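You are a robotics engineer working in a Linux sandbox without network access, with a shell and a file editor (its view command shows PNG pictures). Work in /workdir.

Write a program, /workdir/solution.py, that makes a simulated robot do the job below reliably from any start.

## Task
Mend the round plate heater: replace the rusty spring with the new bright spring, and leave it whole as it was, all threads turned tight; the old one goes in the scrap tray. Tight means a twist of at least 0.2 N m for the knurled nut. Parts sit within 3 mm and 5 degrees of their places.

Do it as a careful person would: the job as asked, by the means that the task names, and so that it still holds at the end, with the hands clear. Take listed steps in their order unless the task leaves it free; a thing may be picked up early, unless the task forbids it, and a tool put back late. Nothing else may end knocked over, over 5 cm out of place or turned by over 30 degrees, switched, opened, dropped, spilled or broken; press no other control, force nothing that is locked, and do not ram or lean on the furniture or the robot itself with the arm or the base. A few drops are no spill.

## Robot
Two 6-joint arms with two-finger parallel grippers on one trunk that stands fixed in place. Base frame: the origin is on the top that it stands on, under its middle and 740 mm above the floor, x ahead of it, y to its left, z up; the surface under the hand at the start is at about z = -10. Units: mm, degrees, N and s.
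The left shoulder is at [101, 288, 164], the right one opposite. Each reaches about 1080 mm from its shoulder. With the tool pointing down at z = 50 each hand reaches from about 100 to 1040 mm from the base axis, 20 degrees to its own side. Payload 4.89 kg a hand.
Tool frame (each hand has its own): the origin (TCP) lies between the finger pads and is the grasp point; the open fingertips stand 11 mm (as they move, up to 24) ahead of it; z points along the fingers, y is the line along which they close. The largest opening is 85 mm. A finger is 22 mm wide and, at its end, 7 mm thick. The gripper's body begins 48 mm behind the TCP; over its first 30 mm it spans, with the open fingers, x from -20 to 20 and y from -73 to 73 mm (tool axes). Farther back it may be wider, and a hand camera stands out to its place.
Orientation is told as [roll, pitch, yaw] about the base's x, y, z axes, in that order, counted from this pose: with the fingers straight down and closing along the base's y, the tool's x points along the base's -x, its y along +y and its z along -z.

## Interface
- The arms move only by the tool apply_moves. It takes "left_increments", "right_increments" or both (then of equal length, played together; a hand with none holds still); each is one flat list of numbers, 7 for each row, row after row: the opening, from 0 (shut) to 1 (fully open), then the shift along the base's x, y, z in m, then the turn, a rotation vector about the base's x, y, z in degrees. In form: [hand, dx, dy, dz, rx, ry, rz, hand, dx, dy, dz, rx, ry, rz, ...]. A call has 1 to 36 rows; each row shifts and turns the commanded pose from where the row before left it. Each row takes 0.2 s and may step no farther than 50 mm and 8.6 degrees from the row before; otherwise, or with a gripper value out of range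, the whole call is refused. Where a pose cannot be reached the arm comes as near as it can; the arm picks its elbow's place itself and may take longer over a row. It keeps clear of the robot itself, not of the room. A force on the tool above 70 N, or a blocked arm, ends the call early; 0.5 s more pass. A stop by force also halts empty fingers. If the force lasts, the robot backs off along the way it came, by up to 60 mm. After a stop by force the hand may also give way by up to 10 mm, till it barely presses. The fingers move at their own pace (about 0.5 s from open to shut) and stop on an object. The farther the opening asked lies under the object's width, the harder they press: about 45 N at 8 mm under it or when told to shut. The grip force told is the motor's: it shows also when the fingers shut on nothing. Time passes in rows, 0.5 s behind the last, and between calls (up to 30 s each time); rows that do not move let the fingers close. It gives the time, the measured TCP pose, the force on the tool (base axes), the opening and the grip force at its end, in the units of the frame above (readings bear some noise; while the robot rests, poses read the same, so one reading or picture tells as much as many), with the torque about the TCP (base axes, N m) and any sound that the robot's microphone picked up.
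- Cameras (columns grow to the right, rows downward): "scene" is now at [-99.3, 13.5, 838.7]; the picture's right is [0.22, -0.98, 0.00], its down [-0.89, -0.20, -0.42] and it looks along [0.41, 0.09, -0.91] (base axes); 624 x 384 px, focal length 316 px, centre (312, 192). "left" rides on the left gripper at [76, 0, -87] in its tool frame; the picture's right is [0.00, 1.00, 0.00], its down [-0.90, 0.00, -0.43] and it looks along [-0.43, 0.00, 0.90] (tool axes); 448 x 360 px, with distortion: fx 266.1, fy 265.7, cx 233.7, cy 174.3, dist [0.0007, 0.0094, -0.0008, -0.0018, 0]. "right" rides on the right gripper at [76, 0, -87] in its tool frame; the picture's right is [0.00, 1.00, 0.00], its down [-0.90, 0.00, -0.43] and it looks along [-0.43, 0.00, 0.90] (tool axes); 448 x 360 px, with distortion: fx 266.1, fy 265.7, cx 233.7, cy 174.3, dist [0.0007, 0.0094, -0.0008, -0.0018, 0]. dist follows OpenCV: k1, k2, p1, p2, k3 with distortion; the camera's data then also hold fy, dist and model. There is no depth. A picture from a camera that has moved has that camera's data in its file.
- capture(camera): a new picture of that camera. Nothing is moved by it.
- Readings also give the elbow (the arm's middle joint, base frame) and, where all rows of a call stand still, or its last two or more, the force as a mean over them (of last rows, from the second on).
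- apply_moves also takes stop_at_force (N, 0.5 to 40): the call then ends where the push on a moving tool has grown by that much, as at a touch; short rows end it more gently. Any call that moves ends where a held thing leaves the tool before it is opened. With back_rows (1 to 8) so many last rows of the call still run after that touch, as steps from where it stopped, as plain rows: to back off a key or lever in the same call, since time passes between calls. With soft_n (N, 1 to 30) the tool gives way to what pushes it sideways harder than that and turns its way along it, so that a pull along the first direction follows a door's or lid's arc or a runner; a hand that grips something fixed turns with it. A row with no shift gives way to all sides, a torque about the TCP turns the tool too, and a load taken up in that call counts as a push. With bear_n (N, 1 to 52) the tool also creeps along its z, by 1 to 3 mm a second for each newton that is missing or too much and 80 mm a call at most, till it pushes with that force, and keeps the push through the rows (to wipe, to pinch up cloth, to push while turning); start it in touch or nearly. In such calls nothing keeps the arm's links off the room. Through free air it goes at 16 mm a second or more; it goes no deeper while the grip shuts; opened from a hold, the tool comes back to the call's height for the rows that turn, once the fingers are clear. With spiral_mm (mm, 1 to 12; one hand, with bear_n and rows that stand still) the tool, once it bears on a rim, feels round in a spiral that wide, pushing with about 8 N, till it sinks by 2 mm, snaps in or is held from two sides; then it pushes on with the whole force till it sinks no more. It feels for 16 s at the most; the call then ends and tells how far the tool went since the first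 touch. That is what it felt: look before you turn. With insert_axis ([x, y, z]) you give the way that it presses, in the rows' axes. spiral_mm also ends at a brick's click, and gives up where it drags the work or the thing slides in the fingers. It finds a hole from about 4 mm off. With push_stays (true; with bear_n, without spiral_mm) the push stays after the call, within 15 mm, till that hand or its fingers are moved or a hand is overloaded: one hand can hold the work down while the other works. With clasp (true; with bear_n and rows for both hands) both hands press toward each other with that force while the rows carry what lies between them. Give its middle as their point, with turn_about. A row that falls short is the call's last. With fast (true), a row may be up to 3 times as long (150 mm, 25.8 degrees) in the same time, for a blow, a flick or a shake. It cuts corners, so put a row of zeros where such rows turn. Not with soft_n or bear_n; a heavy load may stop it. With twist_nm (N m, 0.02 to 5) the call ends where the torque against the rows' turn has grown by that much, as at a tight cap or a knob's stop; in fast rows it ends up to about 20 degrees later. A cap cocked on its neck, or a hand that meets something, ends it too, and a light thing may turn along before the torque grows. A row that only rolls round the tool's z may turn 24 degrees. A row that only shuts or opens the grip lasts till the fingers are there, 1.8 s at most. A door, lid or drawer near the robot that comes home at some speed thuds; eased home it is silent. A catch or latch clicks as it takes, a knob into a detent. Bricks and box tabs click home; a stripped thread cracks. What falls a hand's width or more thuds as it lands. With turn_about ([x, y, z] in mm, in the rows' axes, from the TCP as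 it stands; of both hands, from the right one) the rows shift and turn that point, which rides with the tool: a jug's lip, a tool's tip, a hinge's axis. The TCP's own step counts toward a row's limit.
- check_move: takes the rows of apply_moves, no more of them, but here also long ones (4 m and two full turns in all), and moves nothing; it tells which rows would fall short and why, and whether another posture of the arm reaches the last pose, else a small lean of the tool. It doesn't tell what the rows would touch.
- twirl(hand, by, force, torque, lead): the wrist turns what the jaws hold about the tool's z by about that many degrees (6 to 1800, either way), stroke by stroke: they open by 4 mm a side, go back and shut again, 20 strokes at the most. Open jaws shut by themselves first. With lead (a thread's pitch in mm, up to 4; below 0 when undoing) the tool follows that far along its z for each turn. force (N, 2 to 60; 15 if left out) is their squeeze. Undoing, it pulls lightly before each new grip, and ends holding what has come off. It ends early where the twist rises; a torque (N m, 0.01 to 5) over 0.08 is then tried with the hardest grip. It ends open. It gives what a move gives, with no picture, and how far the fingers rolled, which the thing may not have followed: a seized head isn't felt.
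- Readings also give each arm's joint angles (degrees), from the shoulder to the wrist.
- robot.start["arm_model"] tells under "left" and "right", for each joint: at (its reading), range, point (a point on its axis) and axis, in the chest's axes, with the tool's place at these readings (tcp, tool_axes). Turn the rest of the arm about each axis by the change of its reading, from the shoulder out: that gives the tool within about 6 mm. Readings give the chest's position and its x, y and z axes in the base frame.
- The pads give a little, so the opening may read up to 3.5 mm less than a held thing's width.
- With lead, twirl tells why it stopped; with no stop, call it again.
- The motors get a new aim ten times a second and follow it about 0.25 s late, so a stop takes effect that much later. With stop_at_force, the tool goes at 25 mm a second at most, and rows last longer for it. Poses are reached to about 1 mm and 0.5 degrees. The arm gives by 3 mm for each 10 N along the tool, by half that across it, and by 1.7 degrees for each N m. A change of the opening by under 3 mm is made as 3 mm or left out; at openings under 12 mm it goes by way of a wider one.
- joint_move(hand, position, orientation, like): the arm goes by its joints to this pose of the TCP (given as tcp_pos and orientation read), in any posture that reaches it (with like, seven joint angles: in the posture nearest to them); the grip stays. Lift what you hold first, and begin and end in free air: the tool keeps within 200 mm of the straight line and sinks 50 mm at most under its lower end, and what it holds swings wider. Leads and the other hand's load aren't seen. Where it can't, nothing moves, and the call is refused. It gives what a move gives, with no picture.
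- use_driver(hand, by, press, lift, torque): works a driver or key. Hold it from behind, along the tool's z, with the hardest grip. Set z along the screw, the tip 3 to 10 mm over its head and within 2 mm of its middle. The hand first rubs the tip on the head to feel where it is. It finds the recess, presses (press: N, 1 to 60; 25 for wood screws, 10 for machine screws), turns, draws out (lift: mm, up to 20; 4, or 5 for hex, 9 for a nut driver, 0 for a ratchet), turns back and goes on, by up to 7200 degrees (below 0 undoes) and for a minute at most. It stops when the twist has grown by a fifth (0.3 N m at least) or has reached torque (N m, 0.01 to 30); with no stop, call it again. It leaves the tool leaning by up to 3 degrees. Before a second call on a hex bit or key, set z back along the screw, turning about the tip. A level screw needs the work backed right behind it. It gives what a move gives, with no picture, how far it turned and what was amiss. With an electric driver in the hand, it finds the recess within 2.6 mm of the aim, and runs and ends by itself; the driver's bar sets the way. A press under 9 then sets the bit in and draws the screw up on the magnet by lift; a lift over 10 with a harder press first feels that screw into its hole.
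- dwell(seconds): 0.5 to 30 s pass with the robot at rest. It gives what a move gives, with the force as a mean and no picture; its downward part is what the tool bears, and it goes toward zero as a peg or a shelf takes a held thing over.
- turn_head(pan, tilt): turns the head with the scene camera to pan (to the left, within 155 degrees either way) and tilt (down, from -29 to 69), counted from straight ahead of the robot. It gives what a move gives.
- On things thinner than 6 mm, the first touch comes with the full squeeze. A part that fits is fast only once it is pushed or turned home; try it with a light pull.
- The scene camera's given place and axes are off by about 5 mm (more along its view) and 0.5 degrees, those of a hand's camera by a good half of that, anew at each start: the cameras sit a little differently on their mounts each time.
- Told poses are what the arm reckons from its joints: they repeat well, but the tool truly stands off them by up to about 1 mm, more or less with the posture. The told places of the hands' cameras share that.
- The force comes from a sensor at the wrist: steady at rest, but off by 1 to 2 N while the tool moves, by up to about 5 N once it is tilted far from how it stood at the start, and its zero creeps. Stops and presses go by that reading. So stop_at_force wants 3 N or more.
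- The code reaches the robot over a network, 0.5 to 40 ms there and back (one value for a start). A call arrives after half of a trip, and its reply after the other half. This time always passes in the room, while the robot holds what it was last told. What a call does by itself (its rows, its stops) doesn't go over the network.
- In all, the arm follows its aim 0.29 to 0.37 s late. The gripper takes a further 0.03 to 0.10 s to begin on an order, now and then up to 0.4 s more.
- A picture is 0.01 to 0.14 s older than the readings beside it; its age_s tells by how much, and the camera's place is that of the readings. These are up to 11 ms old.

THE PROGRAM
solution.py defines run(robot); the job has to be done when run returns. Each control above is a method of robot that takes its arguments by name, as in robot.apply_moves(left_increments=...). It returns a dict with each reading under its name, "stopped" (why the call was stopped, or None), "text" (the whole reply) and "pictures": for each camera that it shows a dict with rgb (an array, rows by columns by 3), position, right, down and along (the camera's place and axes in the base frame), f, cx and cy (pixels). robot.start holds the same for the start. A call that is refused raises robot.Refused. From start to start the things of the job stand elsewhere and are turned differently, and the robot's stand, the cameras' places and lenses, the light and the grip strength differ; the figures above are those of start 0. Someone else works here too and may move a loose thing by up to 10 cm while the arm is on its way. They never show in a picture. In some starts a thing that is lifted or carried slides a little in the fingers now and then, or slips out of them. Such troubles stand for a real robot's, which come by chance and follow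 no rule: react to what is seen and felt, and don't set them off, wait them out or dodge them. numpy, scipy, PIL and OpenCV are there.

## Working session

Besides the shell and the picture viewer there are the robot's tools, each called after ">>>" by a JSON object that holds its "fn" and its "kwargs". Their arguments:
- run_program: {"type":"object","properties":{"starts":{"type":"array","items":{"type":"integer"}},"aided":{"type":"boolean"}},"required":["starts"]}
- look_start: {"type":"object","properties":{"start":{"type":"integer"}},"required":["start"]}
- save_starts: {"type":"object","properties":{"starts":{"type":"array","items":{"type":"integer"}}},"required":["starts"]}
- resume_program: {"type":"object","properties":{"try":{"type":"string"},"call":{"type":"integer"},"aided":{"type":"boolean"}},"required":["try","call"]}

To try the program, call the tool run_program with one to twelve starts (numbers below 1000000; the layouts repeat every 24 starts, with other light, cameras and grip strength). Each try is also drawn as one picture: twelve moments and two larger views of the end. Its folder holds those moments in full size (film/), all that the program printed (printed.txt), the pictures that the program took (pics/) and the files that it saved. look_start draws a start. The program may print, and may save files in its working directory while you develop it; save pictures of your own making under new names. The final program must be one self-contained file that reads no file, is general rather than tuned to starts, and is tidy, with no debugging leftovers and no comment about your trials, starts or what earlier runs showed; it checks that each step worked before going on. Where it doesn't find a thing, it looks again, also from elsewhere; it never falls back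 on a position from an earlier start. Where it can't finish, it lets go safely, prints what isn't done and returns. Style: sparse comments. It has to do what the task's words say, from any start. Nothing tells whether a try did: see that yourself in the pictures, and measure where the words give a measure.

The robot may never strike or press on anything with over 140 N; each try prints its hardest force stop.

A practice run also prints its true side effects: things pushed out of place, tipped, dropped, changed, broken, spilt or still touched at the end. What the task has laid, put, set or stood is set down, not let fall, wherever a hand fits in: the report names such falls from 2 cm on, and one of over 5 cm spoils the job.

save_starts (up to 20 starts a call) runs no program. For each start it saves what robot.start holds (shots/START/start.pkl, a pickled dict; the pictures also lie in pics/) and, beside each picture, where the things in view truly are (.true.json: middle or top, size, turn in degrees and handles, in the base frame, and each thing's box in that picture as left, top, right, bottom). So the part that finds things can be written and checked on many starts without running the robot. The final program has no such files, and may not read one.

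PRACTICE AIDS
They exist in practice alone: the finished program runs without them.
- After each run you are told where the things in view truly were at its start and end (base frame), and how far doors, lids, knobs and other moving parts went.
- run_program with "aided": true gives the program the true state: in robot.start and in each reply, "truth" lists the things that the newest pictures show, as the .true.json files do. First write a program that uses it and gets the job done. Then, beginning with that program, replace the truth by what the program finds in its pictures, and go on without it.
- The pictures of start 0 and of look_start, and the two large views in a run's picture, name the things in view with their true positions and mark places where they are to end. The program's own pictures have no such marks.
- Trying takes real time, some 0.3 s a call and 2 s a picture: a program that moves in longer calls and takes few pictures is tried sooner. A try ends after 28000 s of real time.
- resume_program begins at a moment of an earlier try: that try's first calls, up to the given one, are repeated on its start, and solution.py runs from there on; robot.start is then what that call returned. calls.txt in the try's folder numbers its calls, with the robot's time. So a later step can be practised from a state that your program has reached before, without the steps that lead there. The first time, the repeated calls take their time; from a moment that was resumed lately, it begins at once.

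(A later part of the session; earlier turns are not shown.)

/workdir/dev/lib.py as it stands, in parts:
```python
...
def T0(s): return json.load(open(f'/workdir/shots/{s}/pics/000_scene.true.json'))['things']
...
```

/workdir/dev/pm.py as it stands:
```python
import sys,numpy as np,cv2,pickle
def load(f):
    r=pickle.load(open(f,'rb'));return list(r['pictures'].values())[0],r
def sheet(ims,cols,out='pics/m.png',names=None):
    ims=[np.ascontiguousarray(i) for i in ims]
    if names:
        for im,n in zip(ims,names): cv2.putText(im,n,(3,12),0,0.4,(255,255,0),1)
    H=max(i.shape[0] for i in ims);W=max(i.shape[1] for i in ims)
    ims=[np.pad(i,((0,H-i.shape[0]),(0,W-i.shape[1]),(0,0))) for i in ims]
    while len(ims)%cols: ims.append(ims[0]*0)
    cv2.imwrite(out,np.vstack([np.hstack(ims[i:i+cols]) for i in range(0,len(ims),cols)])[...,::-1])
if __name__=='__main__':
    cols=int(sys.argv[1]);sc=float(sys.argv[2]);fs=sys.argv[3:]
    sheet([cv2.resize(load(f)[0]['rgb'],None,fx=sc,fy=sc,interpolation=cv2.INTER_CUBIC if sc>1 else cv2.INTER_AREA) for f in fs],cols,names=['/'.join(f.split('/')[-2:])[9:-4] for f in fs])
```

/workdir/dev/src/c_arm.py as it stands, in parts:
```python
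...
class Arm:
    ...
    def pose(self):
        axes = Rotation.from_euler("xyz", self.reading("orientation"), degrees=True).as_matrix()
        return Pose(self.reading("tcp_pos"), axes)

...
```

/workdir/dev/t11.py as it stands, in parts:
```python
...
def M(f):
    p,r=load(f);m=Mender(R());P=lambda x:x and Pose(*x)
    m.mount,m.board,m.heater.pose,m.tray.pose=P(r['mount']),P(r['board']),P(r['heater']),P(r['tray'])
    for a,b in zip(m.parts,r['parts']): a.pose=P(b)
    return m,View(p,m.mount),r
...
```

```bash
cd /workdir && cat dev/src/e_job.py; cat dev/x3.py; cat dev/wrap.py; cat dev/build.sh
```

```text
# The job

TRIES, TIGHT = 5, 0.4


class Mender(Bench):
    def sits(self, part):
        """Whether a part is seen on its stud or studs."""
        if not part.seat or apart(part.pose.pos, self.heater.pose(part.seat.pos)) > 25:
            return False
        view = self.check_heater()
        seat = self.heater.pose * part.seat
        seen = sightings(view, part.outlines[0], seat.pos + 2 * UP, 5, 0.7 * part.least, part.spacing)
        pose = seen and part.confirm(view, seen[0][1])
        if pose and part is self.bracket:
            pose, _ = fit([view], part.outlines, pose, part.slack, (8, 3, 2))
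        if not pose or pose.lean > 5 or pose.pos[2] > seat.pos[2] + 10:
            return False
        part.pose = seat
        return True

    def reach_round(self, part):
        yaws = self.yaws(part.pose.yaw + 180 if part is self.bracket else None)
        goal = self.approach(part.grips(part.pose, yaws), 2 * (part.radius + 8 - self.failures), part)
        if not goal or self.lower(goal) > 3:
            raise Trouble(f"the fingers cannot get round the {part.name}")

    def lift(self, part):
        self.reach_round(part)
        part.grip = self.arm.pose.inverse() * part.pose
        part.grip.pos[1] = 0
        if part in self.nuts and apart(self.heater.pose(STUDS), part.pose.pos).min() < 5:
            self.unscrew(part)
        self.load = part
        self.move(0)
        if self.move(self.arm.aim.raised(2 * part.half + 5), pace=5, stop_at_force=10):
            self.release()
            raise Trouble(f"the {part.name} is stuck")
        self.rise()

    def release(self):
        self.load = None
        if self.arm.width > self.arm.opening + 1:
            self.move(min(OPEN, self.arm.width + 12))
        self.rise()

    def set_down(self, part, spots):
        """Sets the held part on one of the spots: upright if the grip allows, otherwise so that it can be righted."""
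        opening = 2 * part.radius + 16
        upright = -heading(part.grip.axes[::-2, 2])
        tumbles = [tumble for tumble in part.tumbles if RIGHTING - 7 < wrap(upright + tumble) < RIGHTING + 97]

        def goals():
            for tumble, spot, yaw in product(tumbles, spots, self.yaws(self.arm.aim.yaw)):
                rest = abs(yawed(0, tumble)[2]) @ (part.foot, 0, part.half)
                pose = Pose(spot + rest * UP, yawed(yaw, wrap(upright + tumble)) @ part.grip.axes)
                if abs(tumble) != 90 or part is self.old or self.route(next(part.grips(pose, [yaw])), opening):
                    yield pose * part.grip.inverse()

        goal = self.approach(goals(), opening)
        if not goal:
            raise Trouble(f"there is no place for the {part.name}")
        if self.lower(goal, beyond=12) > 13:
            self.green &= apart(self.board(BOARD_GRID), part.pose.pos) > 15
            raise Trouble(f"something is in the way of the {part.name}")
        self.release()

    def park(self, part):
        """Sets the held part on a bare stretch of the board nearby."""
        grid = self.board(BOARD_GRID)
        bare = self.green & (self.relief(grid.reshape(-1, 3)) < self.floor + 1).reshape(self.green.shape)
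        room = 2 * ndimage.distance_transform_edt(np.pad(bare, 1))[1:-1:12, 1:-1:12]
        spots = grid[::12, ::12][room > part.room]
        costs = apart(spots, part.pose.pos) + apart(spots, self.heater.pose.pos) - room[room > part.room]
        self.set_down(part, spots[costs.argsort()][:25])

    def take(self, part):
        """Ends with a loose part hanging straight down from the fingers."""
        for _ in range(6):
            self.find(part)
            self.lift(part)
            if part.upright and part.grip.lean < 5:
                return
            self.park(part)
        raise Trouble(f"the {part.name} does not stay upright")

    def check_grip(self, part, view):
        """Corrects the grip for a part that has turned or slid down in the fingers a little."""
        expected = self.arm.pose * part.grip
        for _, pose in sightings(view, part.outlines[0], expected.pos, 8, 0.7 * part.least, part.spacing)[:1]:
            if part is self.bracket:
                pose, _ = fit([view], part.outlines, pose.third_nearest(expected.yaw), part.slack, (8, 4, 2.5, 2))
            else:
                pose, _ = fit([view], part.outlines, pose, (2, 2, 0, 0, 0, 0))
                way, ray = self.arm.pose.axes[:, 0], pose(part.half * UP) - view.camera.pos
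                pose.pos -= ray * ((pose.pos - expected.pos) @ way) / (ray @ way)
            if -4 < pose.pos[2] - expected.pos[2] < 3 and pose.lean < 2.5:
                part.grip = self.arm.pose.inverse() * pose
                return
        raise Trouble(f"the {part.name} has shifted in the fingers")

    def stroke(self, way, opening, **options):
        """Turns the nut between the fingers by the wrist's whole range; way 1 undoes it. Tells if it was stopped."""
        pos, bearing = self.arm.aim.pos, self.arm.bearing(self.arm.aim)
        lowest = self.floor + NUT_TOP - Nut.bite + FINGERTIP
        end = at(pos, max(lowest, pos[2] + way * THREAD_PITCH * ROLL_LIMIT / 180))
        self.move(2 * Nut.radius + 8, Pose(pos, yawed(self.arm.aim.yaw)), Pose(pos, yawed(bearing - way * ROLL_LIMIT)))
        stopped = self.move(opening, Pose(end, yawed(bearing + way * ROLL_LIMIT)), **options)
        if self.arm.width < 2 * Nut.radius - 3.5:
            raise Trouble("the nut is not between the fingers")
        return stopped

    def unscrew(self, nut):
        """Whole strokes while the nut is surely on its thread, then short ones till a light pull lifts it."""
        while nut.strokes <= THREAD_TURNS:
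            nut.strokes += 1
            self.stroke(1, 16)
        for _ in range(60):
            self.move(16)
            held = self.arm.aim
            if not self.move(held.raised(4), pace=1, stop_at_force=5):
                return
            self.move(held)
            if self.arm.roll(held) < ROLL_LIMIT - 20:
                self.move(held.nudged([0, 0, 0.1, 0, 0, 20]))
            else:
                self.move(2 * Nut.radius + 8, held.nudged([0, 0, -0.6, 0, 0, -300]))
        raise Trouble("a nut does not come off")

    def snug(self):
        """Turns the nut on in small steps with the hardest grip; tells whether it came to bear the twist."""
        pos, yaw = self.arm.aim.pos, self.arm.aim.yaw
        yaw += 60 * (self.arm.roll(self.arm.aim) < 0)
        self.move(2 * Nut.radius + 8, Pose(pos, yawed(yaw)), 0)
        twists = [0.0]
        for step in range(1, 31):
            self.move(Pose(pos, yawed(yaw - 2 * step)))
            twists.append(self.arm.reading("ft_torque")[2])
            if min(twists[-2:]) > 0.3 and twists[-1] > TIGHT:
                return True
        return False

    def take_off(self, part):
        if not self.sits(part):
            self.find(part)
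        elif part in self.nuts:
            part.pose = part.pose.raised(min(part.strokes, THREAD_TURNS) * THREAD_PITCH)
        self.lift(part)
        self.park(part)

    def pick_rusty(self):
        view = self.check_heater()
        rustiness = [spring.rustiness(view, spring.pose) for spring in self.springs]
        if sum(value > 0.08 for value in rustiness) != 1:
            raise Trouble("the rusty spring was not made out")
        self.old = self.springs[np.argmax(rustiness)]
        self.old.name, self.old.rusty, self.new.seat = "rusty spring", True, self.old.seat

    def in_tray(self, part):
        self.find(part)
        self.find(self.tray)
        local = self.tray.pose.inverse()(part.pose.pos)
        return np.all(abs(local[:2]) < TRAY_HALF - 8) and local[2] < TRAY_RIM + 10

    def scrap(self):
        if not self.sits(self.old) and self.in_tray(self.old):
            return
        self.lift(self.old)
        self.find(self.tray)
        self.set_down(self.old, self.tray.pose([(x, 0, TRAY_FLOOR) for x in (0, 15, -15)]))
        if not self.in_tray(self.old):
            raise Trouble("the rusty spring is not in the scrap tray")

    def put_on(self, part):
        if self.sits(part):
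            return
        self.take(part)
        self.check_grip(part, self.check_heater())
        seat = (self.heater.pose * part.seat).raised(THREAD_TURNS * THREAD_PITCH * (part in self.nuts))
        yaws = [seat.yaw - part.grip.yaw] if part is self.bracket else self.yaws(self.arm.aim.yaw)
        goal = self.approach((Pose(seat.pos - yawed(yaw) @ part.grip.pos, yawed(yaw)) for yaw in yaws), self.arm.width + 12)
        if not goal:
            raise Trouble(f"the place of the {part.name} is out of reach")
        depth = self.floor + STUD_TIP - seat.pos[2] + part.half
        short = self.lower(goal.raised(depth), beyond=depth + 5) + depth
        if 3.5 < short < depth + 4:
            self.move(self.arm.aim, self.arm.aim, bear_n=6, spiral_mm=4)
            short = self.arm.pose.pos[2] - goal.pos[2]
        if not -4.5 < short < depth / 2:
            raise Trouble(f"the {part.name} does not go on")
        self.release()
        if not self.sits(part):
            raise Trouble(f"the {part.name} is not in its place")

    def screw_on(self, nut):
        self.put_on(nut)
        nut.pose = nut.pose.raised(THREAD_TURNS * THREAD_PITCH)
        self.reach_round(nut)
        if not any(self.stroke(-1, 21, twist_nm=0.15) and self.snug() for _ in range(THREAD_TURNS + 5)):
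            raise Trouble("a nut does not get tight")
        self.release()
        view = self.check_heater()
        nut.pose = self.heater.pose * nut.seat
        pose, _ = fit([view], nut.outlines, nut.pose, (0.3, 0.3, 8, 0, 0, 0))
        if pose.pos[2] > nut.pose.pos[2] + 3:
            raise Trouble("a nut has not run down to the bracket")

    def lay_out(self):
        """Makes sure of the tray and the new spring before anything is taken apart."""
        self.find(self.tray)
        for _ in range(4):
            self.find(self.new)
            if not self.new.lying:
                return
            self.lift(self.new)
            self.park(self.new)
        raise Trouble("the new spring does not stay upright")

    def free_hand(self):
        if self.load:
            self.rise()
            self.park(self.load)
        elif self.board:
            self.release()

    def let_go(self):
        """The last resort: sets what is still held on whatever is below it."""
        if self.load:
            self.lower(Pose(at(self.arm.aim.pos, self.floor + TABLE), self.arm.aim.axes))
            self.release()

    def persist(self, step, *parts):
        for self.failures in range(TRIES):
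            try:
                if self.failures:
                    self.free_hand()
                return step(*parts)
            except (Trouble, self.robot.Refused) as trouble:
                reason = trouble
        raise Trouble(reason)

    def steps(self):
        return [("find the heater", self.survey),
                ("find the scrap tray and the new spring", self.lay_out),
                *((f"take off nut {number}", self.take_off, nut) for number, nut in enumerate(self.nuts, 1)),
                ("take off the bracket", self.take_off, self.bracket),
                ("pick out the rusty spring", self.pick_rusty),
                ("put the rusty spring in the scrap tray", self.scrap),
                ("put on the new spring", self.put_on, self.new),
                ("put back the bracket", self.put_on, self.bracket),
                *((f"screw nut {number} tight", self.screw_on, nut) for number, nut in enumerate(self.nuts, 1))]


def run(robot):
    mender = Mender(robot)
    steps = mender.steps()
    try:
        while steps:
            mender.persist(*steps[0][1:])
            steps.pop(0)
    except Trouble as trouble:
        print(f"Stopped because {trouble}. Not done: {'; '.join(step[0] for step in steps)}.")
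    for step in (mender.free_hand, mender.let_go, mender.arm.stand_back):
        with suppress(Trouble, robot.Refused):
            step()
# test of the recovery: lets parts fall over the heater
_rng = [None]; _drops = [0]; _am2 = Arm.move
def _dropmove(self, *steps, **k):
    m = _M[0]
    if _rng[0] is None: _rng[0] = np.random.default_rng(int(np.asarray(self.robot.start['pictures']['scene']['rgb']).sum()))
    g = _rng[0]
    if m and m.load and m.arm is self and set(k) <= {'pace', 'stop_at_force'} and self.opening < 1 and _drops[0] < 4:
        rows = list(self.rows(steps, k.get('pace', 45)))
        ok = [i for i, (_, p) in enumerate(rows) if apart(p.pos, m.heater.pose.pos) < 85 and p.pos[2] - m.floor > 108]
        if ok and m.failures < 2 and g.random() < (0.5 if m.load in m.nuts else 1.2 if m.load is m.bracket else 0.7) * (0.08 if k else 0.35):
            i = g.choice(ok); _drops[0] += 1
            _am(self, *[p for _, p in rows[:i + 1]]); _am(self, self.width + 5); _am(self, 0)
            _P('DROP', m.load.name, _f(self.pose), 'call', _C[0])
            return 'the held thing left the tool'
    return _am2(self, *steps, **k)
Arm.move = _dropmove


# ---- development logging (not part of the final program)
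import pickle as _pk, time as _tm, traceback as _tb
np.set_printoptions(suppress=True, precision=1, linewidth=250)
_LOG = open('log.txt', 'w'); _D = [0]; _N = [0]; _M = [None]; _TRUTH = [[]]; _C = [0]
def _P(*a): print(' ' * _D[0] + ' '.join(map(str, a)), file=_LOG, flush=True)
def _f(x):
    if isinstance(x, Pose):
        return '(%.1f %.1f %.1f|%.1f%s)' % (*x.pos, x.yaw, ' L%.1f' % x.lean if x.lean > .35 else '')
    if isinstance(x, Thing): return x.name
    if isinstance(x, View): return 'v%s' % x.n
    if isinstance(x, (float, np.floating)): return '%.2f' % x
    if isinstance(x, np.ndarray): return '[' + ' '.join('%.1f' % v for v in x.ravel()[:3]) + ']'
    if isinstance(x, (list, tuple)): return '[' + ','.join(_f(v) for v in x[:4]) + ']'
    if isinstance(x, (int, str, bool, np.bool_)) or x is None: return str(x)
    return getattr(x, '__name__', '.')
def _trace(cls, name):
    old = getattr(cls, name)
    def new(self, *a, **k):
        _M[0] = self
        _P('>', name, *map(_f, a)); _D[0] += 1
        try: r = old(self, *a, **k)
        except Exception as e:
            _D[0] -= 1; _P('!', name, repr(e)); raise
        _D[0] -= 1
        extra = ''
        if a and isinstance(a[0], Thing) and a[0].pose:
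            t = a[0]; extra = _f(t.pose)
            key = {'heat': 'round', 'knur': 'knurl', 'brac': 'spring b', 'new ': 'bright', 'rust': 'rusty', 'scra': 'scrap'}.get(t.name[:4], 'x')
            near = sorted((x for x in _TRUTH[0] if x['name'].startswith(key)), key=lambda x: apart(x.get('centre', x.get('top')), t.pose.pos))
            if near and name in ('find', 'sits', 'check_grip'): extra += ' true %s %s/%s' % (near[0].get('centre', near[0].get('top')), near[0]['yaw'], near[0].get('tilt'))
            if name in ('check_grip', 'lift'): extra += ' grip ' + _f(t.grip)
        if name == 'survey': extra = 'mount %s %s heater %s board %s bias %s' % (self.mount.pos, Rotation.from_matrix(self.mount.axes).as_rotvec(degrees=True), _f(self.heater.pose), _f(self.board), _f(self.bias))
        _P('<', name, _f(r) if r is not None else '', extra)
        return r
    setattr(cls, name, new)
for _n in 'survey scan_room feel_height calibrate find check_heater sits lift park set_down take check_grip unscrew snug take_off pick_rusty scrap put_on screw_on lay_out lower'.split():
    if hasattr(Mender, _n): _trace(Mender, _n)
def _wrapf(name):
    old = globals()[name]
    def new(*a, **k):
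        r = old(*a, **k)
        if r and (name == 'fit' or a[3] < 30): _P('.', name, _f(a[0]), 'coils' if isinstance(a[1], Coils) else '', _f(r))
        return r
    globals()[name] = new
_wrapf('fit'); _wrapf('sightings')
_vi = View.__init__
def _vinit(self, *a, **k): _vi(self, *a, **k); self.n = _N[0]
View.__init__ = _vinit
_am = Arm.move
def _amove(self, *steps, **k):
    r = _am(self, *steps, **k)
    _P('m#%d t%.0f' % (_C[0], self.reply['time_s']), *map(_f, steps[-2:]), ''.join('%s=%s ' % (n[:4], v) for n, v in k.items()) + '->', _f(self.pose), 'F', _f(self.reading('wrist_force')), 'T%.2f,%.2f,%.2f w%.1f' % (*self.reading('ft_torque'), self.width), (r or '').replace('stopped in ', '').replace('(left hand): ', '').replace('the force on the tool changed by as much as was asked', 'TOUCH').split('; the comm')[0][:90])
    return r
Arm.move = _amove
class _Robot:
    def __init__(s, r): s.r = r; s.checks = 0
    def __getattr__(s, n):
        v = getattr(s.r, n)
        if n in ('start', 'Refused'): return v
        def call(**k):
            r = v(**k); _C[0] += 1
            if n == 'check_move' and 'fall short' in r['text']:
                s.checks += 1; print(_C[0], r['text'][:400].replace('\n', ' '), file=open('refused.txt', 'a'))
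            if n == 'capture':
                _N[0] += 1; _TRUTH[0] = r.get('truth', []); m = _M[0]
                pp = lambda p: p and (p.pos, p.axes)
                _pk.dump(dict(pictures=r['pictures'], truth=_TRUTH[0], mount=pp(m.mount), bias=pp(m.bias), hand=pp(m.arm.pose), board=pp(m.board), heater=pp(m.heater.pose), tray=pp(m.tray.pose),
                              parts=[pp(p.pose) for p in m.parts], load=m.load and m.parts.index(m.load), grip=m.load and pp(m.load.grip)), open('v%03d.pkl' % _N[0], 'wb'))
            return r
        return call
_run = run
def run(robot):
    t0 = _tm.time(); r = _Robot(robot)
    try: (globals().get('_experiment') or _run)(r)
    except Exception: _P(_tb.format_exc()); print(_tb.format_exc()[-150:])
    print('real %.0f s, %d calls, %d pictures, %d refusals' % (_tm.time() - t0, _C[0], _N[0], r.checks))
#!/bin/bash
# build.sh final | dev [experiment.py]
cd /workdir
cat dev/src/*.py > solution.py
if [ "$1" = dev ]; then cat dev/wrap.py >> solution.py; [ -n "$2" ] && cat "$2" >> solution.py; fi
python3 -m py_compile solution.py && wc -l solution.py; rm -rf __pycache__
```

```bash
cd /workdir && ls; ls -d */030* runs/030* 2>/dev/null; cat dev/t11.py; cat dev/crop.py; cat dev/dr.sh; cat dev/ed.py; cat dev/mkres.py
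```

```text
dev
pics
runs
shots
show.py
solution.py
start0
runs/030_start3000
runs/030_start3000
runs/030_start3001
runs/030_start3001
runs/030_start3002
runs/030_start3002
runs/030_start3003
runs/030_start3003
runs/030_start3004
runs/030_start3004
runs/030_start3006
runs/030_start3006
runs/030_start3007
runs/030_start3007
runs/030_start3008
runs/030_start3008
runs/030_start3010
runs/030_start3010
runs/030_start3013
runs/030_start3013
runs/030_start3021
runs/030_start3021
runs/030_start3023
runs/030_start3023
from lib import *
class R:
    class Refused(Exception): pass
    start=pickle.load(open('shots/0/start.pkl','rb'))
def M(f):
    p,r=load(f);m=Mender(R());P=lambda x:x and Pose(*x)
    m.mount,m.board,m.heater.pose,m.tray.pose=P(r['mount']),P(r['board']),P(r['heater']),P(r['tray'])
    for a,b in zip(m.parts,r['parts']): a.pose=P(b)
    return m,View(p,m.mount),r
if __name__=='__main__':
  for f in sorted(glob.glob('runs/013_start*/v0[12]*.pkl')+glob.glob('runs/012_start*/v013.pkl')):
    m,v,r=M(f);t=time.time()
    if not m.nuts[0].pose: continue
    S=m.sight(v,m.new,r['hand'][0],180,.85)
    T=[t for t in r['truth'] if t['name']=='bright spring' and t['centre'][2]<m.floor+30]
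    print(f[5:-4],'%.1fs'%(time.time()-t),[(t['centre'],t['yaw']+90,t['tilt']) for t in T],*['%s %d %d'%(p.pos.round(),p.yaw,p.lean) for p in S])
# crop.py name size scale files... : crops round the truth of the nearest thing of that name
from lib import *
n,size,sc=sys.argv[1],int(sys.argv[2]),float(sys.argv[3]);ims=[];names=[]
for f in sys.argv[4:]:
    p,r=load(f);m=r.get('mount');v=View(p,m and Pose(*m))
    T=sorted(named(r['truth'],n),key=lambda t:apart(t['centre'],r['hand'][0]))
    if not T: continue
    im=cv2.getRectSubPix(np.ascontiguousarray(p['rgb']),(size,size),tuple(map(float,v.project(np.array(T[0]['centre'])))))
    ims.append(cv2.resize(im,None,fx=sc,fy=sc,interpolation=cv2.INTER_CUBIC));names.append(f[5:-4].replace('start','')+' t%s'%T[0]['tilt'])
sheet(ims,min(len(ims),max(1,int(1500/size/sc))),names=names)
#!/bin/bash
# drops, what was found after them, and troubles
for d in /workdir/runs/$1_start*; do echo "== ${d##*/}"; python3 - $d/log.txt <<'P'
import sys
L=open(sys.argv[1]).read().split('\n');want=False
for i,l in enumerate(L):
    s=l.strip()
    if s.startswith('DROP'): print(i+1,s);want=True
    elif s.startswith('!') and not L[i-1].strip().startswith(('!','DROP')): print(i+1,'  ',s[:110]);want=True
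    elif want and (s.startswith('< find') or s.startswith('< sits True')): print(i+1,'     ',s);want=False
    elif s.startswith('Traceback'): print(*L[i:][-5:],sep='\n')
P
done
A,B,C,D,E=('/workdir/dev/src/%s.py'%n for n in('a_vision','b_things','c_arm','d_bench','e_job'))
W='/workdir/dev/wrap.py'
def sub(f,a,b):
    s=open(f).read(); assert s.count(a)==1,(f,a,s.count(a)); open(f,'w').write(s.replace(a,b))
def between(f,a,b,new):
    s=open(f).read(); i=s.index(a); j=s.index(b,i+1) if b else len(s); open(f,'w').write(s[:i]+new+s[j:])
# mkres.py vNNN.pkl -> prints code that restores a Mender from that snapshot
import sys,pickle
r=pickle.load(open(sys.argv[1],'rb'))
P=lambda x:'None' if not x else 'Pose(%s, np.array(%s))'%(x[0].tolist(),x[1].tolist())
print('def _restore(robot):\n    m = Mender(robot); _M[0] = m')
print('    m.mount, m.board, m.heater.pose, m.tray.pose = %s'%', '.join(P(r[k]) for k in('mount','board','heater','tray')))
print('    m.bias = %s'%(P(r['bias']) if r.get('bias') else 'Pose([0, 0, 0])'))
print('    for a, b in zip(m.parts, [%s]): a.pose = b'%', '.join(map(P,r['parts'])))
print('    m.green[:] = True\n    return m')
```

```bash
cd /workdir && sed -n 264,345p runs/030_start3000/log.txt | cut -c1-220; ls runs/030_start3000/*.pkl | tail -3;  ls runs/030_start3007/*.pkl | tail -2; ls runs/030_start3013/*.pkl | tail -2; ls runs/030_start3003/*.pkl | tail -2
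```

```text
  DROP rusty spring (273.4 99.3 150.7|-3.2) call 179
 ! find Trouble('the rusty spring is not in the fingers')
! scrap Trouble('the rusty spring is not in the fingers')
m#180 t367 (273.4 99.3 150.9|-3.6) pace=25 -> (273.4 99.3 150.7|-3.2) F [0.3 0.3 -0.1] T-0.05,0.01,-0.01 w0.0 
> scrap
 > sits rusty spring
 < sits False (273.3 99.2 0.9|176.4) true [300.0, 131.0, 46.0] -93.0/0
 > find rusty spring
  m#182 t370 (273.3 99.2 150.9|-53.6) 85 -> (273.4 99.2 150.5|-53.4) F [0.5 0.3 0.0] T-0.04,0.08,0.00 w85.2 
  m#185 t372 (305.3 30.2 150.9|-53.6) 85 -> (305.5 30.1 150.6|-53.4) F [0.2 0.2 -0.1] T-0.04,0.04,-0.02 w85.2 
  . sightings v22 coils [[0.47,(273.6 70.4 7.2|114.0)]]
 < find  (273.4 70.7 10.2|114.0 L90.0) true [276.0, 71.0, 11.0] -155.0/90
 > find scrap tray
  m#188 t374 (170.0 -28.2 150.9|-53.6) 85 -> (169.9 -27.8 150.8|-53.4) F [0.6 0.0 0.2] T-0.02,0.09,-0.02 w85.2 
  m#191 t376 (181.1 -43.5 150.9|-53.6) 85 -> (181.5 -43.6 150.8|-53.4) F [0.0 0.6 -0.4] T-0.09,0.00,0.00 w85.2 
  . sightings v24  [[0.97,(169.3 -27.4 -2.1|3.0)]]
  . fit [v23,v24]  [(170.1 -28.2 0.7|3.4 L1.2),0.98]
  . fit [v24]  [(170.1 -28.0 0.9|3.7),1.00]
 < find  (170.1 -28.0 0.9|3.7) true [171.0, -28.0, 6.0] -176.0/None
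 > lift rusty spring
 ! lift Trouble('the fingers cannot get round the rusty spring')
! scrap Trouble('the fingers cannot get round the rusty spring')
m#193 t377 (181.1 -43.5 150.9|-53.6) pace=25 -> (181.4 -43.6 150.9|-53.4) F [0.4 0.6 -0.3] T-0.10,0.04,0.00 w85.2 
> scrap
 > sits rusty spring
 < sits False (273.4 70.7 10.2|114.0 L90.0) true [276.0, 71.0, 11.0] -155.0/90
 > find rusty spring
  m#195 t379 (273.4 70.7 150.9|-103.6) 85 -> (273.7 71.3 150.7|-103.3) F [0.3 0.0 0.0] T-0.01,0.02,-0.03 w85.2 
  m#198 t382 (264.8 20.1 150.9|-103.6) 85 -> (264.4 20.6 150.8|-103.3) F [0.3 -0.1 -0.4] T0.03,0.05,-0.02 w85.2 
  . sightings v26 coils [[0.46,(276.5 68.7 7.2|114.0)]]
 < find  (276.5 69.1 10.2|114.0 L90.0) true [276.0, 71.0, 11.0] -155.0/90
 > find scrap tray
  m#201 t384 (170.1 -28.0 150.9|-103.6) 85 -> (170.6 -27.8 151.0|-103.2) F [0.2 0.2 -0.1] T-0.02,0.02,-0.02 w85.2 
  m#204 t386 (165.6 -46.4 150.9|-103.6) 85 -> (165.4 -46.0 151.1|-103.3) F [0.4 0.0 0.3] T0.01,0.08,0.00 w85.2 
  . sightings v28  [[0.97,(170.2 -26.9 -2.1|3.0)]]
  . fit [v27,v28]  [(170.3 -28.0 1.0|3.6 L1.7),0.96]
  . fit [v28]  [(170.0 -27.5 0.9|3.6),1.00]
 < find  (170.0 -27.5 0.9|3.6) true [171.0, -28.0, 6.0] -176.0/None
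 > lift rusty spring
 ! lift Trouble('the fingers cannot get round the rusty spring')
! scrap Trouble('the fingers cannot get round the rusty spring')
m#206 t387 (165.6 -46.4 150.9|-103.6) pace=25 -> (165.4 -45.9 151.1|-103.3) F [0.2 0.0 0.2] T0.01,0.06,0.00 w85.2 
> scrap
 > sits rusty spring
 < sits False (276.5 69.1 10.2|114.0 L90.0)
 > find rusty spring
  m#208 t389 (276.5 69.1 150.9|-153.6) 85 -> (276.7 69.8 150.8|-153.6) F [0.1 -0.2 0.0] T-0.01,0.01,-0.01 w85.2 
  m#211 t391 (230.6 49.3 150.9|-153.6) 85 -> (230.3 49.8 150.3|-153.5 L0.4) F [0.6 0.0 0.3] T-0.01,0.10,-0.01 w85.2 
  . sightings v30 coils [[0.47,(273.4 70.6 7.2|114.0)]]
 < find  (273.7 70.8 10.2|114.0 L90.0) true [276.0, 71.0, 11.0] -155.0/90
 > find scrap tray
  m#214 t394 (170.0 -27.5 150.9|-153.6) 85 -> (169.9 -27.2 150.4|-153.5 L0.4) F [0.4 0.3 -0.3] T-0.04,0.06,0.00 w85.2 
  m#217 t395 (153.1 -35.9 150.9|-153.6) 85 -> (152.7 -35.7 150.7|-153.5 L0.4) F [0.7 0.4 0.0] T-0.05,0.10,0.00 w85.2 
  . sightings v32  [[0.94,(169.0 -27.0 -2.1|3.0)]]
  . fit [v31,v32]  [(170.3 -28.1 0.4|3.6 L0.5),0.98]
  . fit [v32]  [(170.3 -28.0 0.9|3.7),1.00]
 < find  (170.3 -28.0 0.9|3.7) true [171.0, -28.0, 6.0] -176.0/None
 > lift rusty spring
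 ! lift Trouble('the fingers cannot get round the rusty spring')
! scrap Trouble('the fingers cannot get round the rusty spring')
m#219 t396 (153.1 -35.9 150.9|-153.6) pace=25 -> (152.8 -35.7 150.7|-153.5) F [0.5 0.3 -0.2] T-0.03,0.05,0.00 w85.2 
> scrap
 > sits rusty spring
 < sits False (273.7 70.8 10.2|114.0 L90.0)
 > find rusty spring
  m#221 t398 (273.7 70.8 150.9|156.4) 85 -> (273.8 71.4 150.9|156.6) F [0.6 0.0 0.1] T-0.01,0.04,-0.02 w85.2 
  m#224 t401 (228.9 92.4 150.9|156.4) 85 -> (229.0 92.4 150.6|156.7) F [0.3 0.5 0.7] T-0.06,0.03,-0.01 w85.2 
  . sightings v34 coils [[0.50,(273.7 71.4 7.2|114.0)]]
 < find  (274.1 71.3 10.2|114.0 L90.0) true [276.0, 71.0, 11.0] -155.0/90
 > find scrap tray
  m#227 t403 (170.3 -28.0 150.9|156.4) 85 -> (170.3 -27.8 150.5|156.7) F [0.5 0.7 -0.3] T-0.10,0.07,-0.01 w85.2 
  m#230 t405 (153.0 -20.4 150.9|156.4) 85 -> (153.2 -20.2 150.8|156.7) F [0.7 0.0 0.0] T0.01,0.10,0.00 w85.2 
  . sightings v36  [[0.97,(169.3 -28.4 -2.1|3.0)]]
  . fit [v35,v36]  [(170.4 -28.4 0.7|3.7 L0.7),1.00]
  . fit [v36]  [(170.5 -28.2 0.9|3.6),1.00]
 < find  (170.5 -28.2 0.9|3.6) true [171.0, -28.0, 6.0] -176.0/None
 > lift rusty spring
 ! lift Trouble('the fingers cannot get round the rusty spring')
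! scrap Trouble('the fingers cannot get round the rusty spring')
m#232 t406 (153.0 -20.4 150.9|156.4) pace=25 -> (153.2 -20.2 150.7|156.7) F [0.5 -0.1 -0.1] T0.02,0.05,-0.01 w85.2 
m#233 t408 (153.0 -20.4 390.0|156.4) -> (152.8 -19.9 390.0|156.7) F [0.0 0.2 -0.4] T-0.04,0.01,0.01 w85.2 
m#234 t413 (399.8 480.1 390.0|0.0) -> (400.1 480.5 390.1|0.3) F [0.5 0.0 0.0] T0.00,0.07,0.02 w85.2 
runs/030_start3000/v034.pkl
runs/030_start3000/v035.pkl
runs/030_start3000/v036.pkl
runs/030_start3007/v067.pkl
runs/030_start3007/v068.pkl
runs/030_start3013/v064.pkl
runs/030_start3013/v065.pkl
runs/030_start3003/v164.pkl
runs/030_start3003/v165.pkl
```

```bash
cd /workdir && cat dev/lib.py; cat > dev/t40.py <<'E'
from t11 import *
ims=[];names=[]
for f in ['runs/030_start3000/v030.pkl','runs/030_start3007/v068.pkl','runs/030_start3013/v065.pkl']:
    m,v,r=M(f); ims.append(r['pictures']['left']['rgb']); names.append(f[5:])
    print(f,m.heater.pose.pos,m.board.pos,m.board.yaw)
sheet(ims,3,names=names)
E
PYTHONPATH=dev python3 dev/t40.py; ls runs/030_start3003/ | grep -v pkl
```

```text
import sys,glob,pickle,json,os,time
sys.path.insert(0,'/workdir/dev')
from pm import load,sheet
for _f in sorted(glob.glob('/workdir/dev/src/*.py')): exec(compile(open(_f).read(),_f,'exec'))
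np.set_printoptions(suppress=True,precision=2,linewidth=200)
def draw(v,outline,pose,sc=1,im=None,col=(255,0,255)):
    if im is None: im=cv2.resize(v.rgb.clip(0,255).astype(np.uint8),None,fx=sc,fy=sc,interpolation=cv2.INTER_CUBIC)
    if outline is not None:
        for p in (v.project(pose(outline.points))+.5)*sc-.5:
            if 0<=p[0]<im.shape[1]-1 and 0<=p[1]<im.shape[0]-1: im[int(round(p[1])),int(round(p[0]))]=col
    return im
def T0(s): return json.load(open(f'/workdir/shots/{s}/pics/000_scene.true.json'))['things']
def named(T,n): return [t for t in T if t['name'].startswith(n)]
cal9=pickle.load(open('/workdir/dev/cal9.pkl','rb'))
def V9(s,n,rows=200):
    x=cal9[s][0];p,r=load(glob.glob(f'/workdir/runs/009_start{s}/{n}_*')[0]);v=View(p,Pose(x[:3],turn(x[3:])),rows);v.r=r;return v
def H9(s): return Pose(cal9[s][1]-[0,0,82],cal9[s][2])
def rep(S,c):
    hit=[x for x in S if apart(x[1].pos,c)<15];miss=[x for x in S if apart(x[1].pos,c)>=15]
    return ('%.2f e%.1f'%(hit[0][0],apart(hit[0][1].pos,c)) if hit else 'none')+'/%.2f'%(miss[0][0] if miss else 0)
calls.txt
film
film.png
log.txt
pics
printed.txt
refused.txt
solution.pyTraceback (most recent call last):
  File "/workdir/dev/t40.py", line 1, in <module>
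    from t11 import *
  File "/workdir/dev/t11.py", line 1, in <module>
    from lib import *
  File "/workdir/dev/lib.py", line 3, in <module>
    from pm import load,sheet
  File "/workdir/dev/pm.py", line 1, in <module>
    import sys,numpy as np,cv2,pickle
ModuleNotFoundError: No module named 'cv2'
```

View /workdir/pics/m.png

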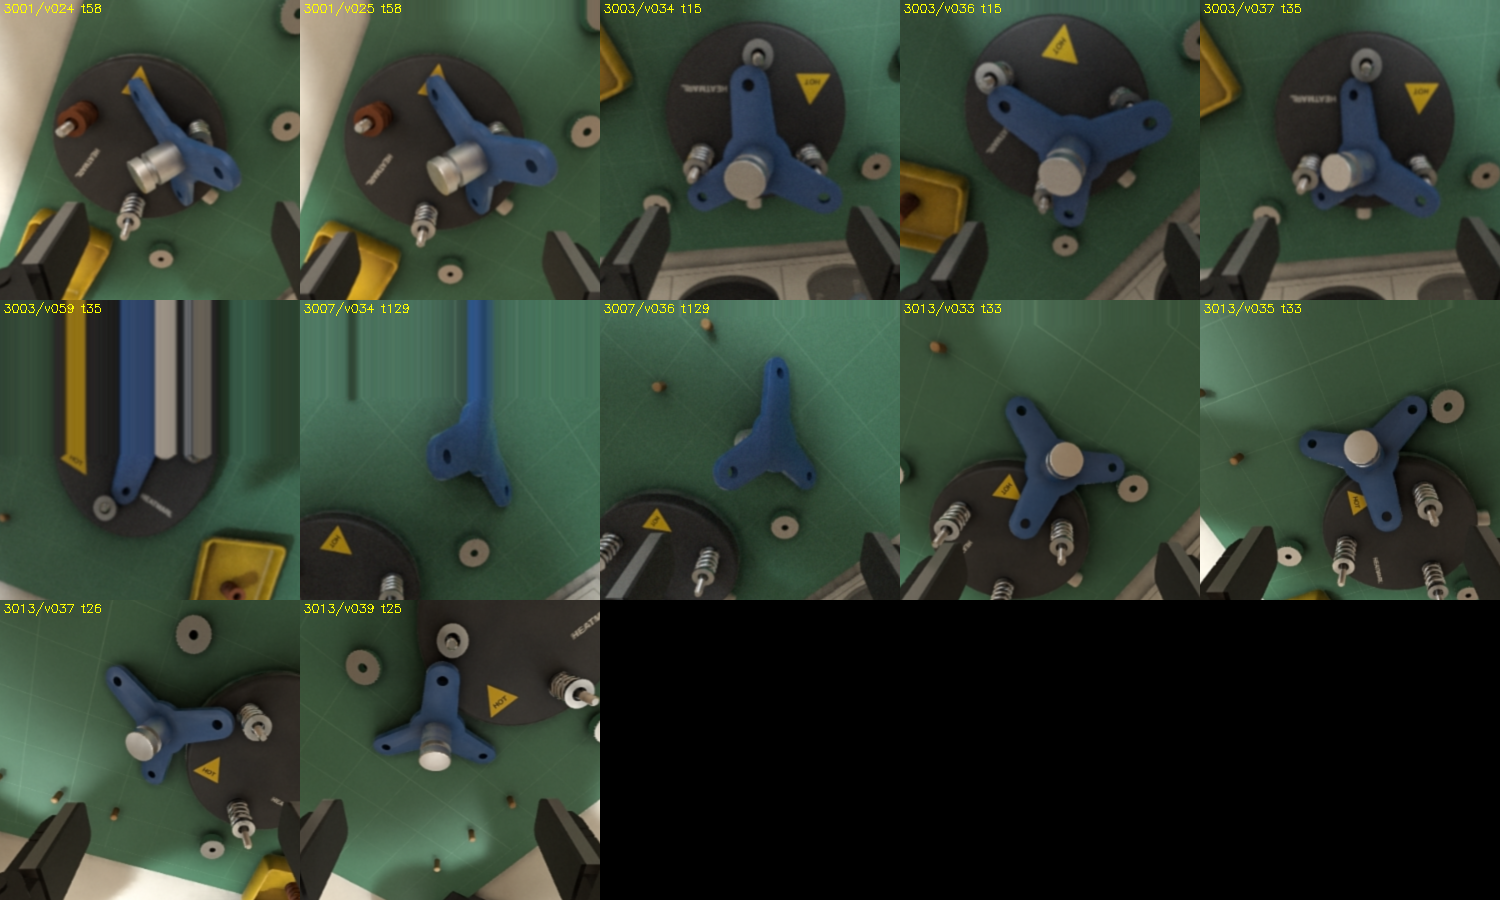

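```bash
cd /workdir && python3 dev/t40.py
```

```text
runs/030_start3000/v030.pkl [351.05 127.99   0.9 ] [323.28  12.61   0.9 ] -2.4842963786169605
runs/030_start3007/v068.pkl [371.58  75.07   9.1 ] [360.8  56.3   9.1] -2.633814600505417
runs/030_start3013/v065.pkl [295.84  42.82  -1.3 ] [270.    11.28  -1.3 ] -6.534974443537578
```

View /workdir/pics/m.png

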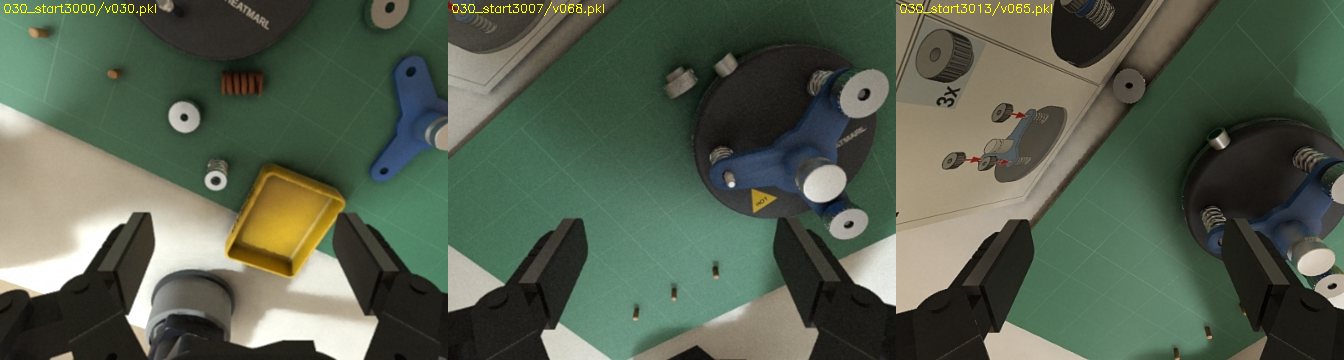

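>>> {"fn": "look_start", "kwargs": {"start": 19}}

```text
time_s: 0.0
left_tcp_pos: [471.8, -47.0, 254.5]
left_orientation: [0.0, 0.0, -0.1]
left_wrist_force: [-0.2, 0.2, 0.0]
left_ft_torque: [-0.02, -0.03, 0.0]
left_gripper_width: 85.3
left_gripper_force: 0.0
left_joint angles: [36.1, 16.8, 0.0, 84.1, 100.9, 90.0, 36.1]
left_elbow: [155.0, 342.1, 571.1]
right_tcp_pos: [463.1, -632.5, 294.2]
right_orientation: [-0.1, 0.1, -0.1]
right_wrist_force: [-0.1, -0.2, 0.1]
right_ft_torque: [0.03, -0.02, 0.0]
right_gripper_width: 85.3
right_gripper_force: 0.1
right_joint angles: [-44.8, -7.1, 0.0, 104.4, 97.2, 90.1, -44.7]
right_elbow: [27.1, -378.0, 586.1]
chest position: [0.2, 0.2, 164.0]
chest axes: [[1.0, -0.0002, 0.0], [0.0002, 1.0, 0.0], [0.0, 0.0, 1.0]]
head pan, tilt: [-57.8, 68.8]
pictures: runs/031_start19/pics/000_scene.png, runs/031_start19/pics/000_right.png, runs/031_start19/pics/000_left.png
```

```bash
cd /workdir && cat > dev/t41.py <<'E'
from lib import *
for t in T0(19): print(t['name'],t.get('centre',t.get('top')),t.get('size'),t.get('yaw'))
s=pickle.load(open('shots/19/start.pkl','rb'))
print(s['text'][:1500])
for k,v in s['arm_model'].items(): print(k,v)
E
python3 dev/t41.py
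```

```text
round plate heater [-197.0, -99.0, 48.0] [150.0, 160.0, 79.0] 78.0
bright spring [-56.0, -179.0, 15.0] [19.0, 18.0, 32.0] 27.0
spring bracket [-179.0, -103.0, 87.0] [113.0, 102.0, 38.0] 78.0
knurled nut [-141.0, -111.0, 82.0] [26.0, 26.0, 16.0] 78.0
knurled nut [-208.0, -51.0, 82.0] [26.0, 26.0, 16.0] 78.0
knurled nut [-226.0, -139.0, 82.0] [26.0, 26.0, 16.0] 78.0
time_s: 0.0
left_tcp_pos: [471.8, -47.0, 254.5]
left_orientation: [0.0, 0.0, -0.1]
left_wrist_force: [-0.2, 0.2, 0.0]
left_ft_torque: [-0.02, -0.03, 0.0]
left_gripper_width: 85.3
left_gripper_force: 0.0
left_joint angles: [36.1, 16.8, 0.0, 84.1, 100.9, 90.0, 36.1]
left_elbow: [155.0, 342.1, 571.1]
right_tcp_pos: [463.1, -632.5, 294.2]
right_orientation: [-0.1, 0.1, -0.1]
right_wrist_force: [-0.1, -0.2, 0.1]
right_ft_torque: [0.03, -0.02, 0.0]
right_gripper_width: 85.3
right_gripper_force: 0.1
right_joint angles: [-44.8, -7.1, 0.0, 104.4, 97.2, 90.1, -44.7]
right_elbow: [27.1, -378.0, 586.1]
chest position: [0.2, 0.2, 164.0]
chest axes: [[1.0, -0.0002, 0.0], [0.0002, 1.0, 0.0], [0.0, 0.0, 1.0]]
head pan, tilt: [-57.8, 68.8]
left {'at': [36.14, 16.84, 0.01, 84.08, 100.9, 89.99, 36.1], 'range': [[-170.0, 170.0], [-95.0, 112.0], [0.0, 0.0], [2.0, 164.0], [-66.0, 273.0], [-170.0, 170.0], [-175.0, 175.0]], 'point': [[60.0, 420.0, 0.0], [-21.4, 308.6, 0.0], [-21.4, 308.6, 0.0], [155.3, 341.7, 406.8], [466.1, 114.7, 332.6], [391.2, 12.1, 332.6], [471.9, -46.8, 232.5]], 'axis': [[0.0, 0.0, -1.0], [0.5898, 0.8075, 0.0], [0.0, 0.0, 0.0], [0.5898, 0.8075, 0.0], [-0.5898, -0.8075, 0.0], [0.8075, -0.5898, -0.0003], [0.0003, -0.0001, 1.0]], 'slides': [False, False, False, False, False, False, False], 'tcp': [471.9, -46.8, 90.5], 'tool_axes': [[-1.0, 0.0007, 0.0003], [0.0007, 1.0, 0.0001], [-0.0003, 0.0001, -1.0]]}
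right {'at': [-44.8, -7.14, 0.0, 104.39, 97.22, 90.11, -44.72], 'range': [[-170.0, 170.0], [-95.0, 112.0], [0.0, 0.0], [2.0, 164.0], [-66.0, 273.0], [-170.0, 170.0], [-175.0, 175.0]], 'point': [[60.0, -420.0, 0.0], [157.2, -322.1, 0.0], [157.2, -322.1, 0.0], [27.5, -377.8, 421.7], [303.4, -651.9, 372.3], [392.9, -561.7, 372.3], [463.7, -632.3, 272.2]], 'axis': [[0.0, 0.0, 1.0], [0.7047, 0.7095, 0.0], [0.0, 0.0, 0.0], [0.7047, 0.7095, 0.0], [-0.7047, -0.7095, 0.0], [-0.7095, 0.7047, 0.0005], [-0.0017, -0.001, -1.0]], 'slides': [False, False, False, False, False, False, False], 'tcp': [463.4, -632.4, 130.2], 'tool_axes': [[-1.0, 0.0015, 0.0017], [0.0015, 1.0, -0.001], [-0.0017, -0.001, -1.0]]}
```

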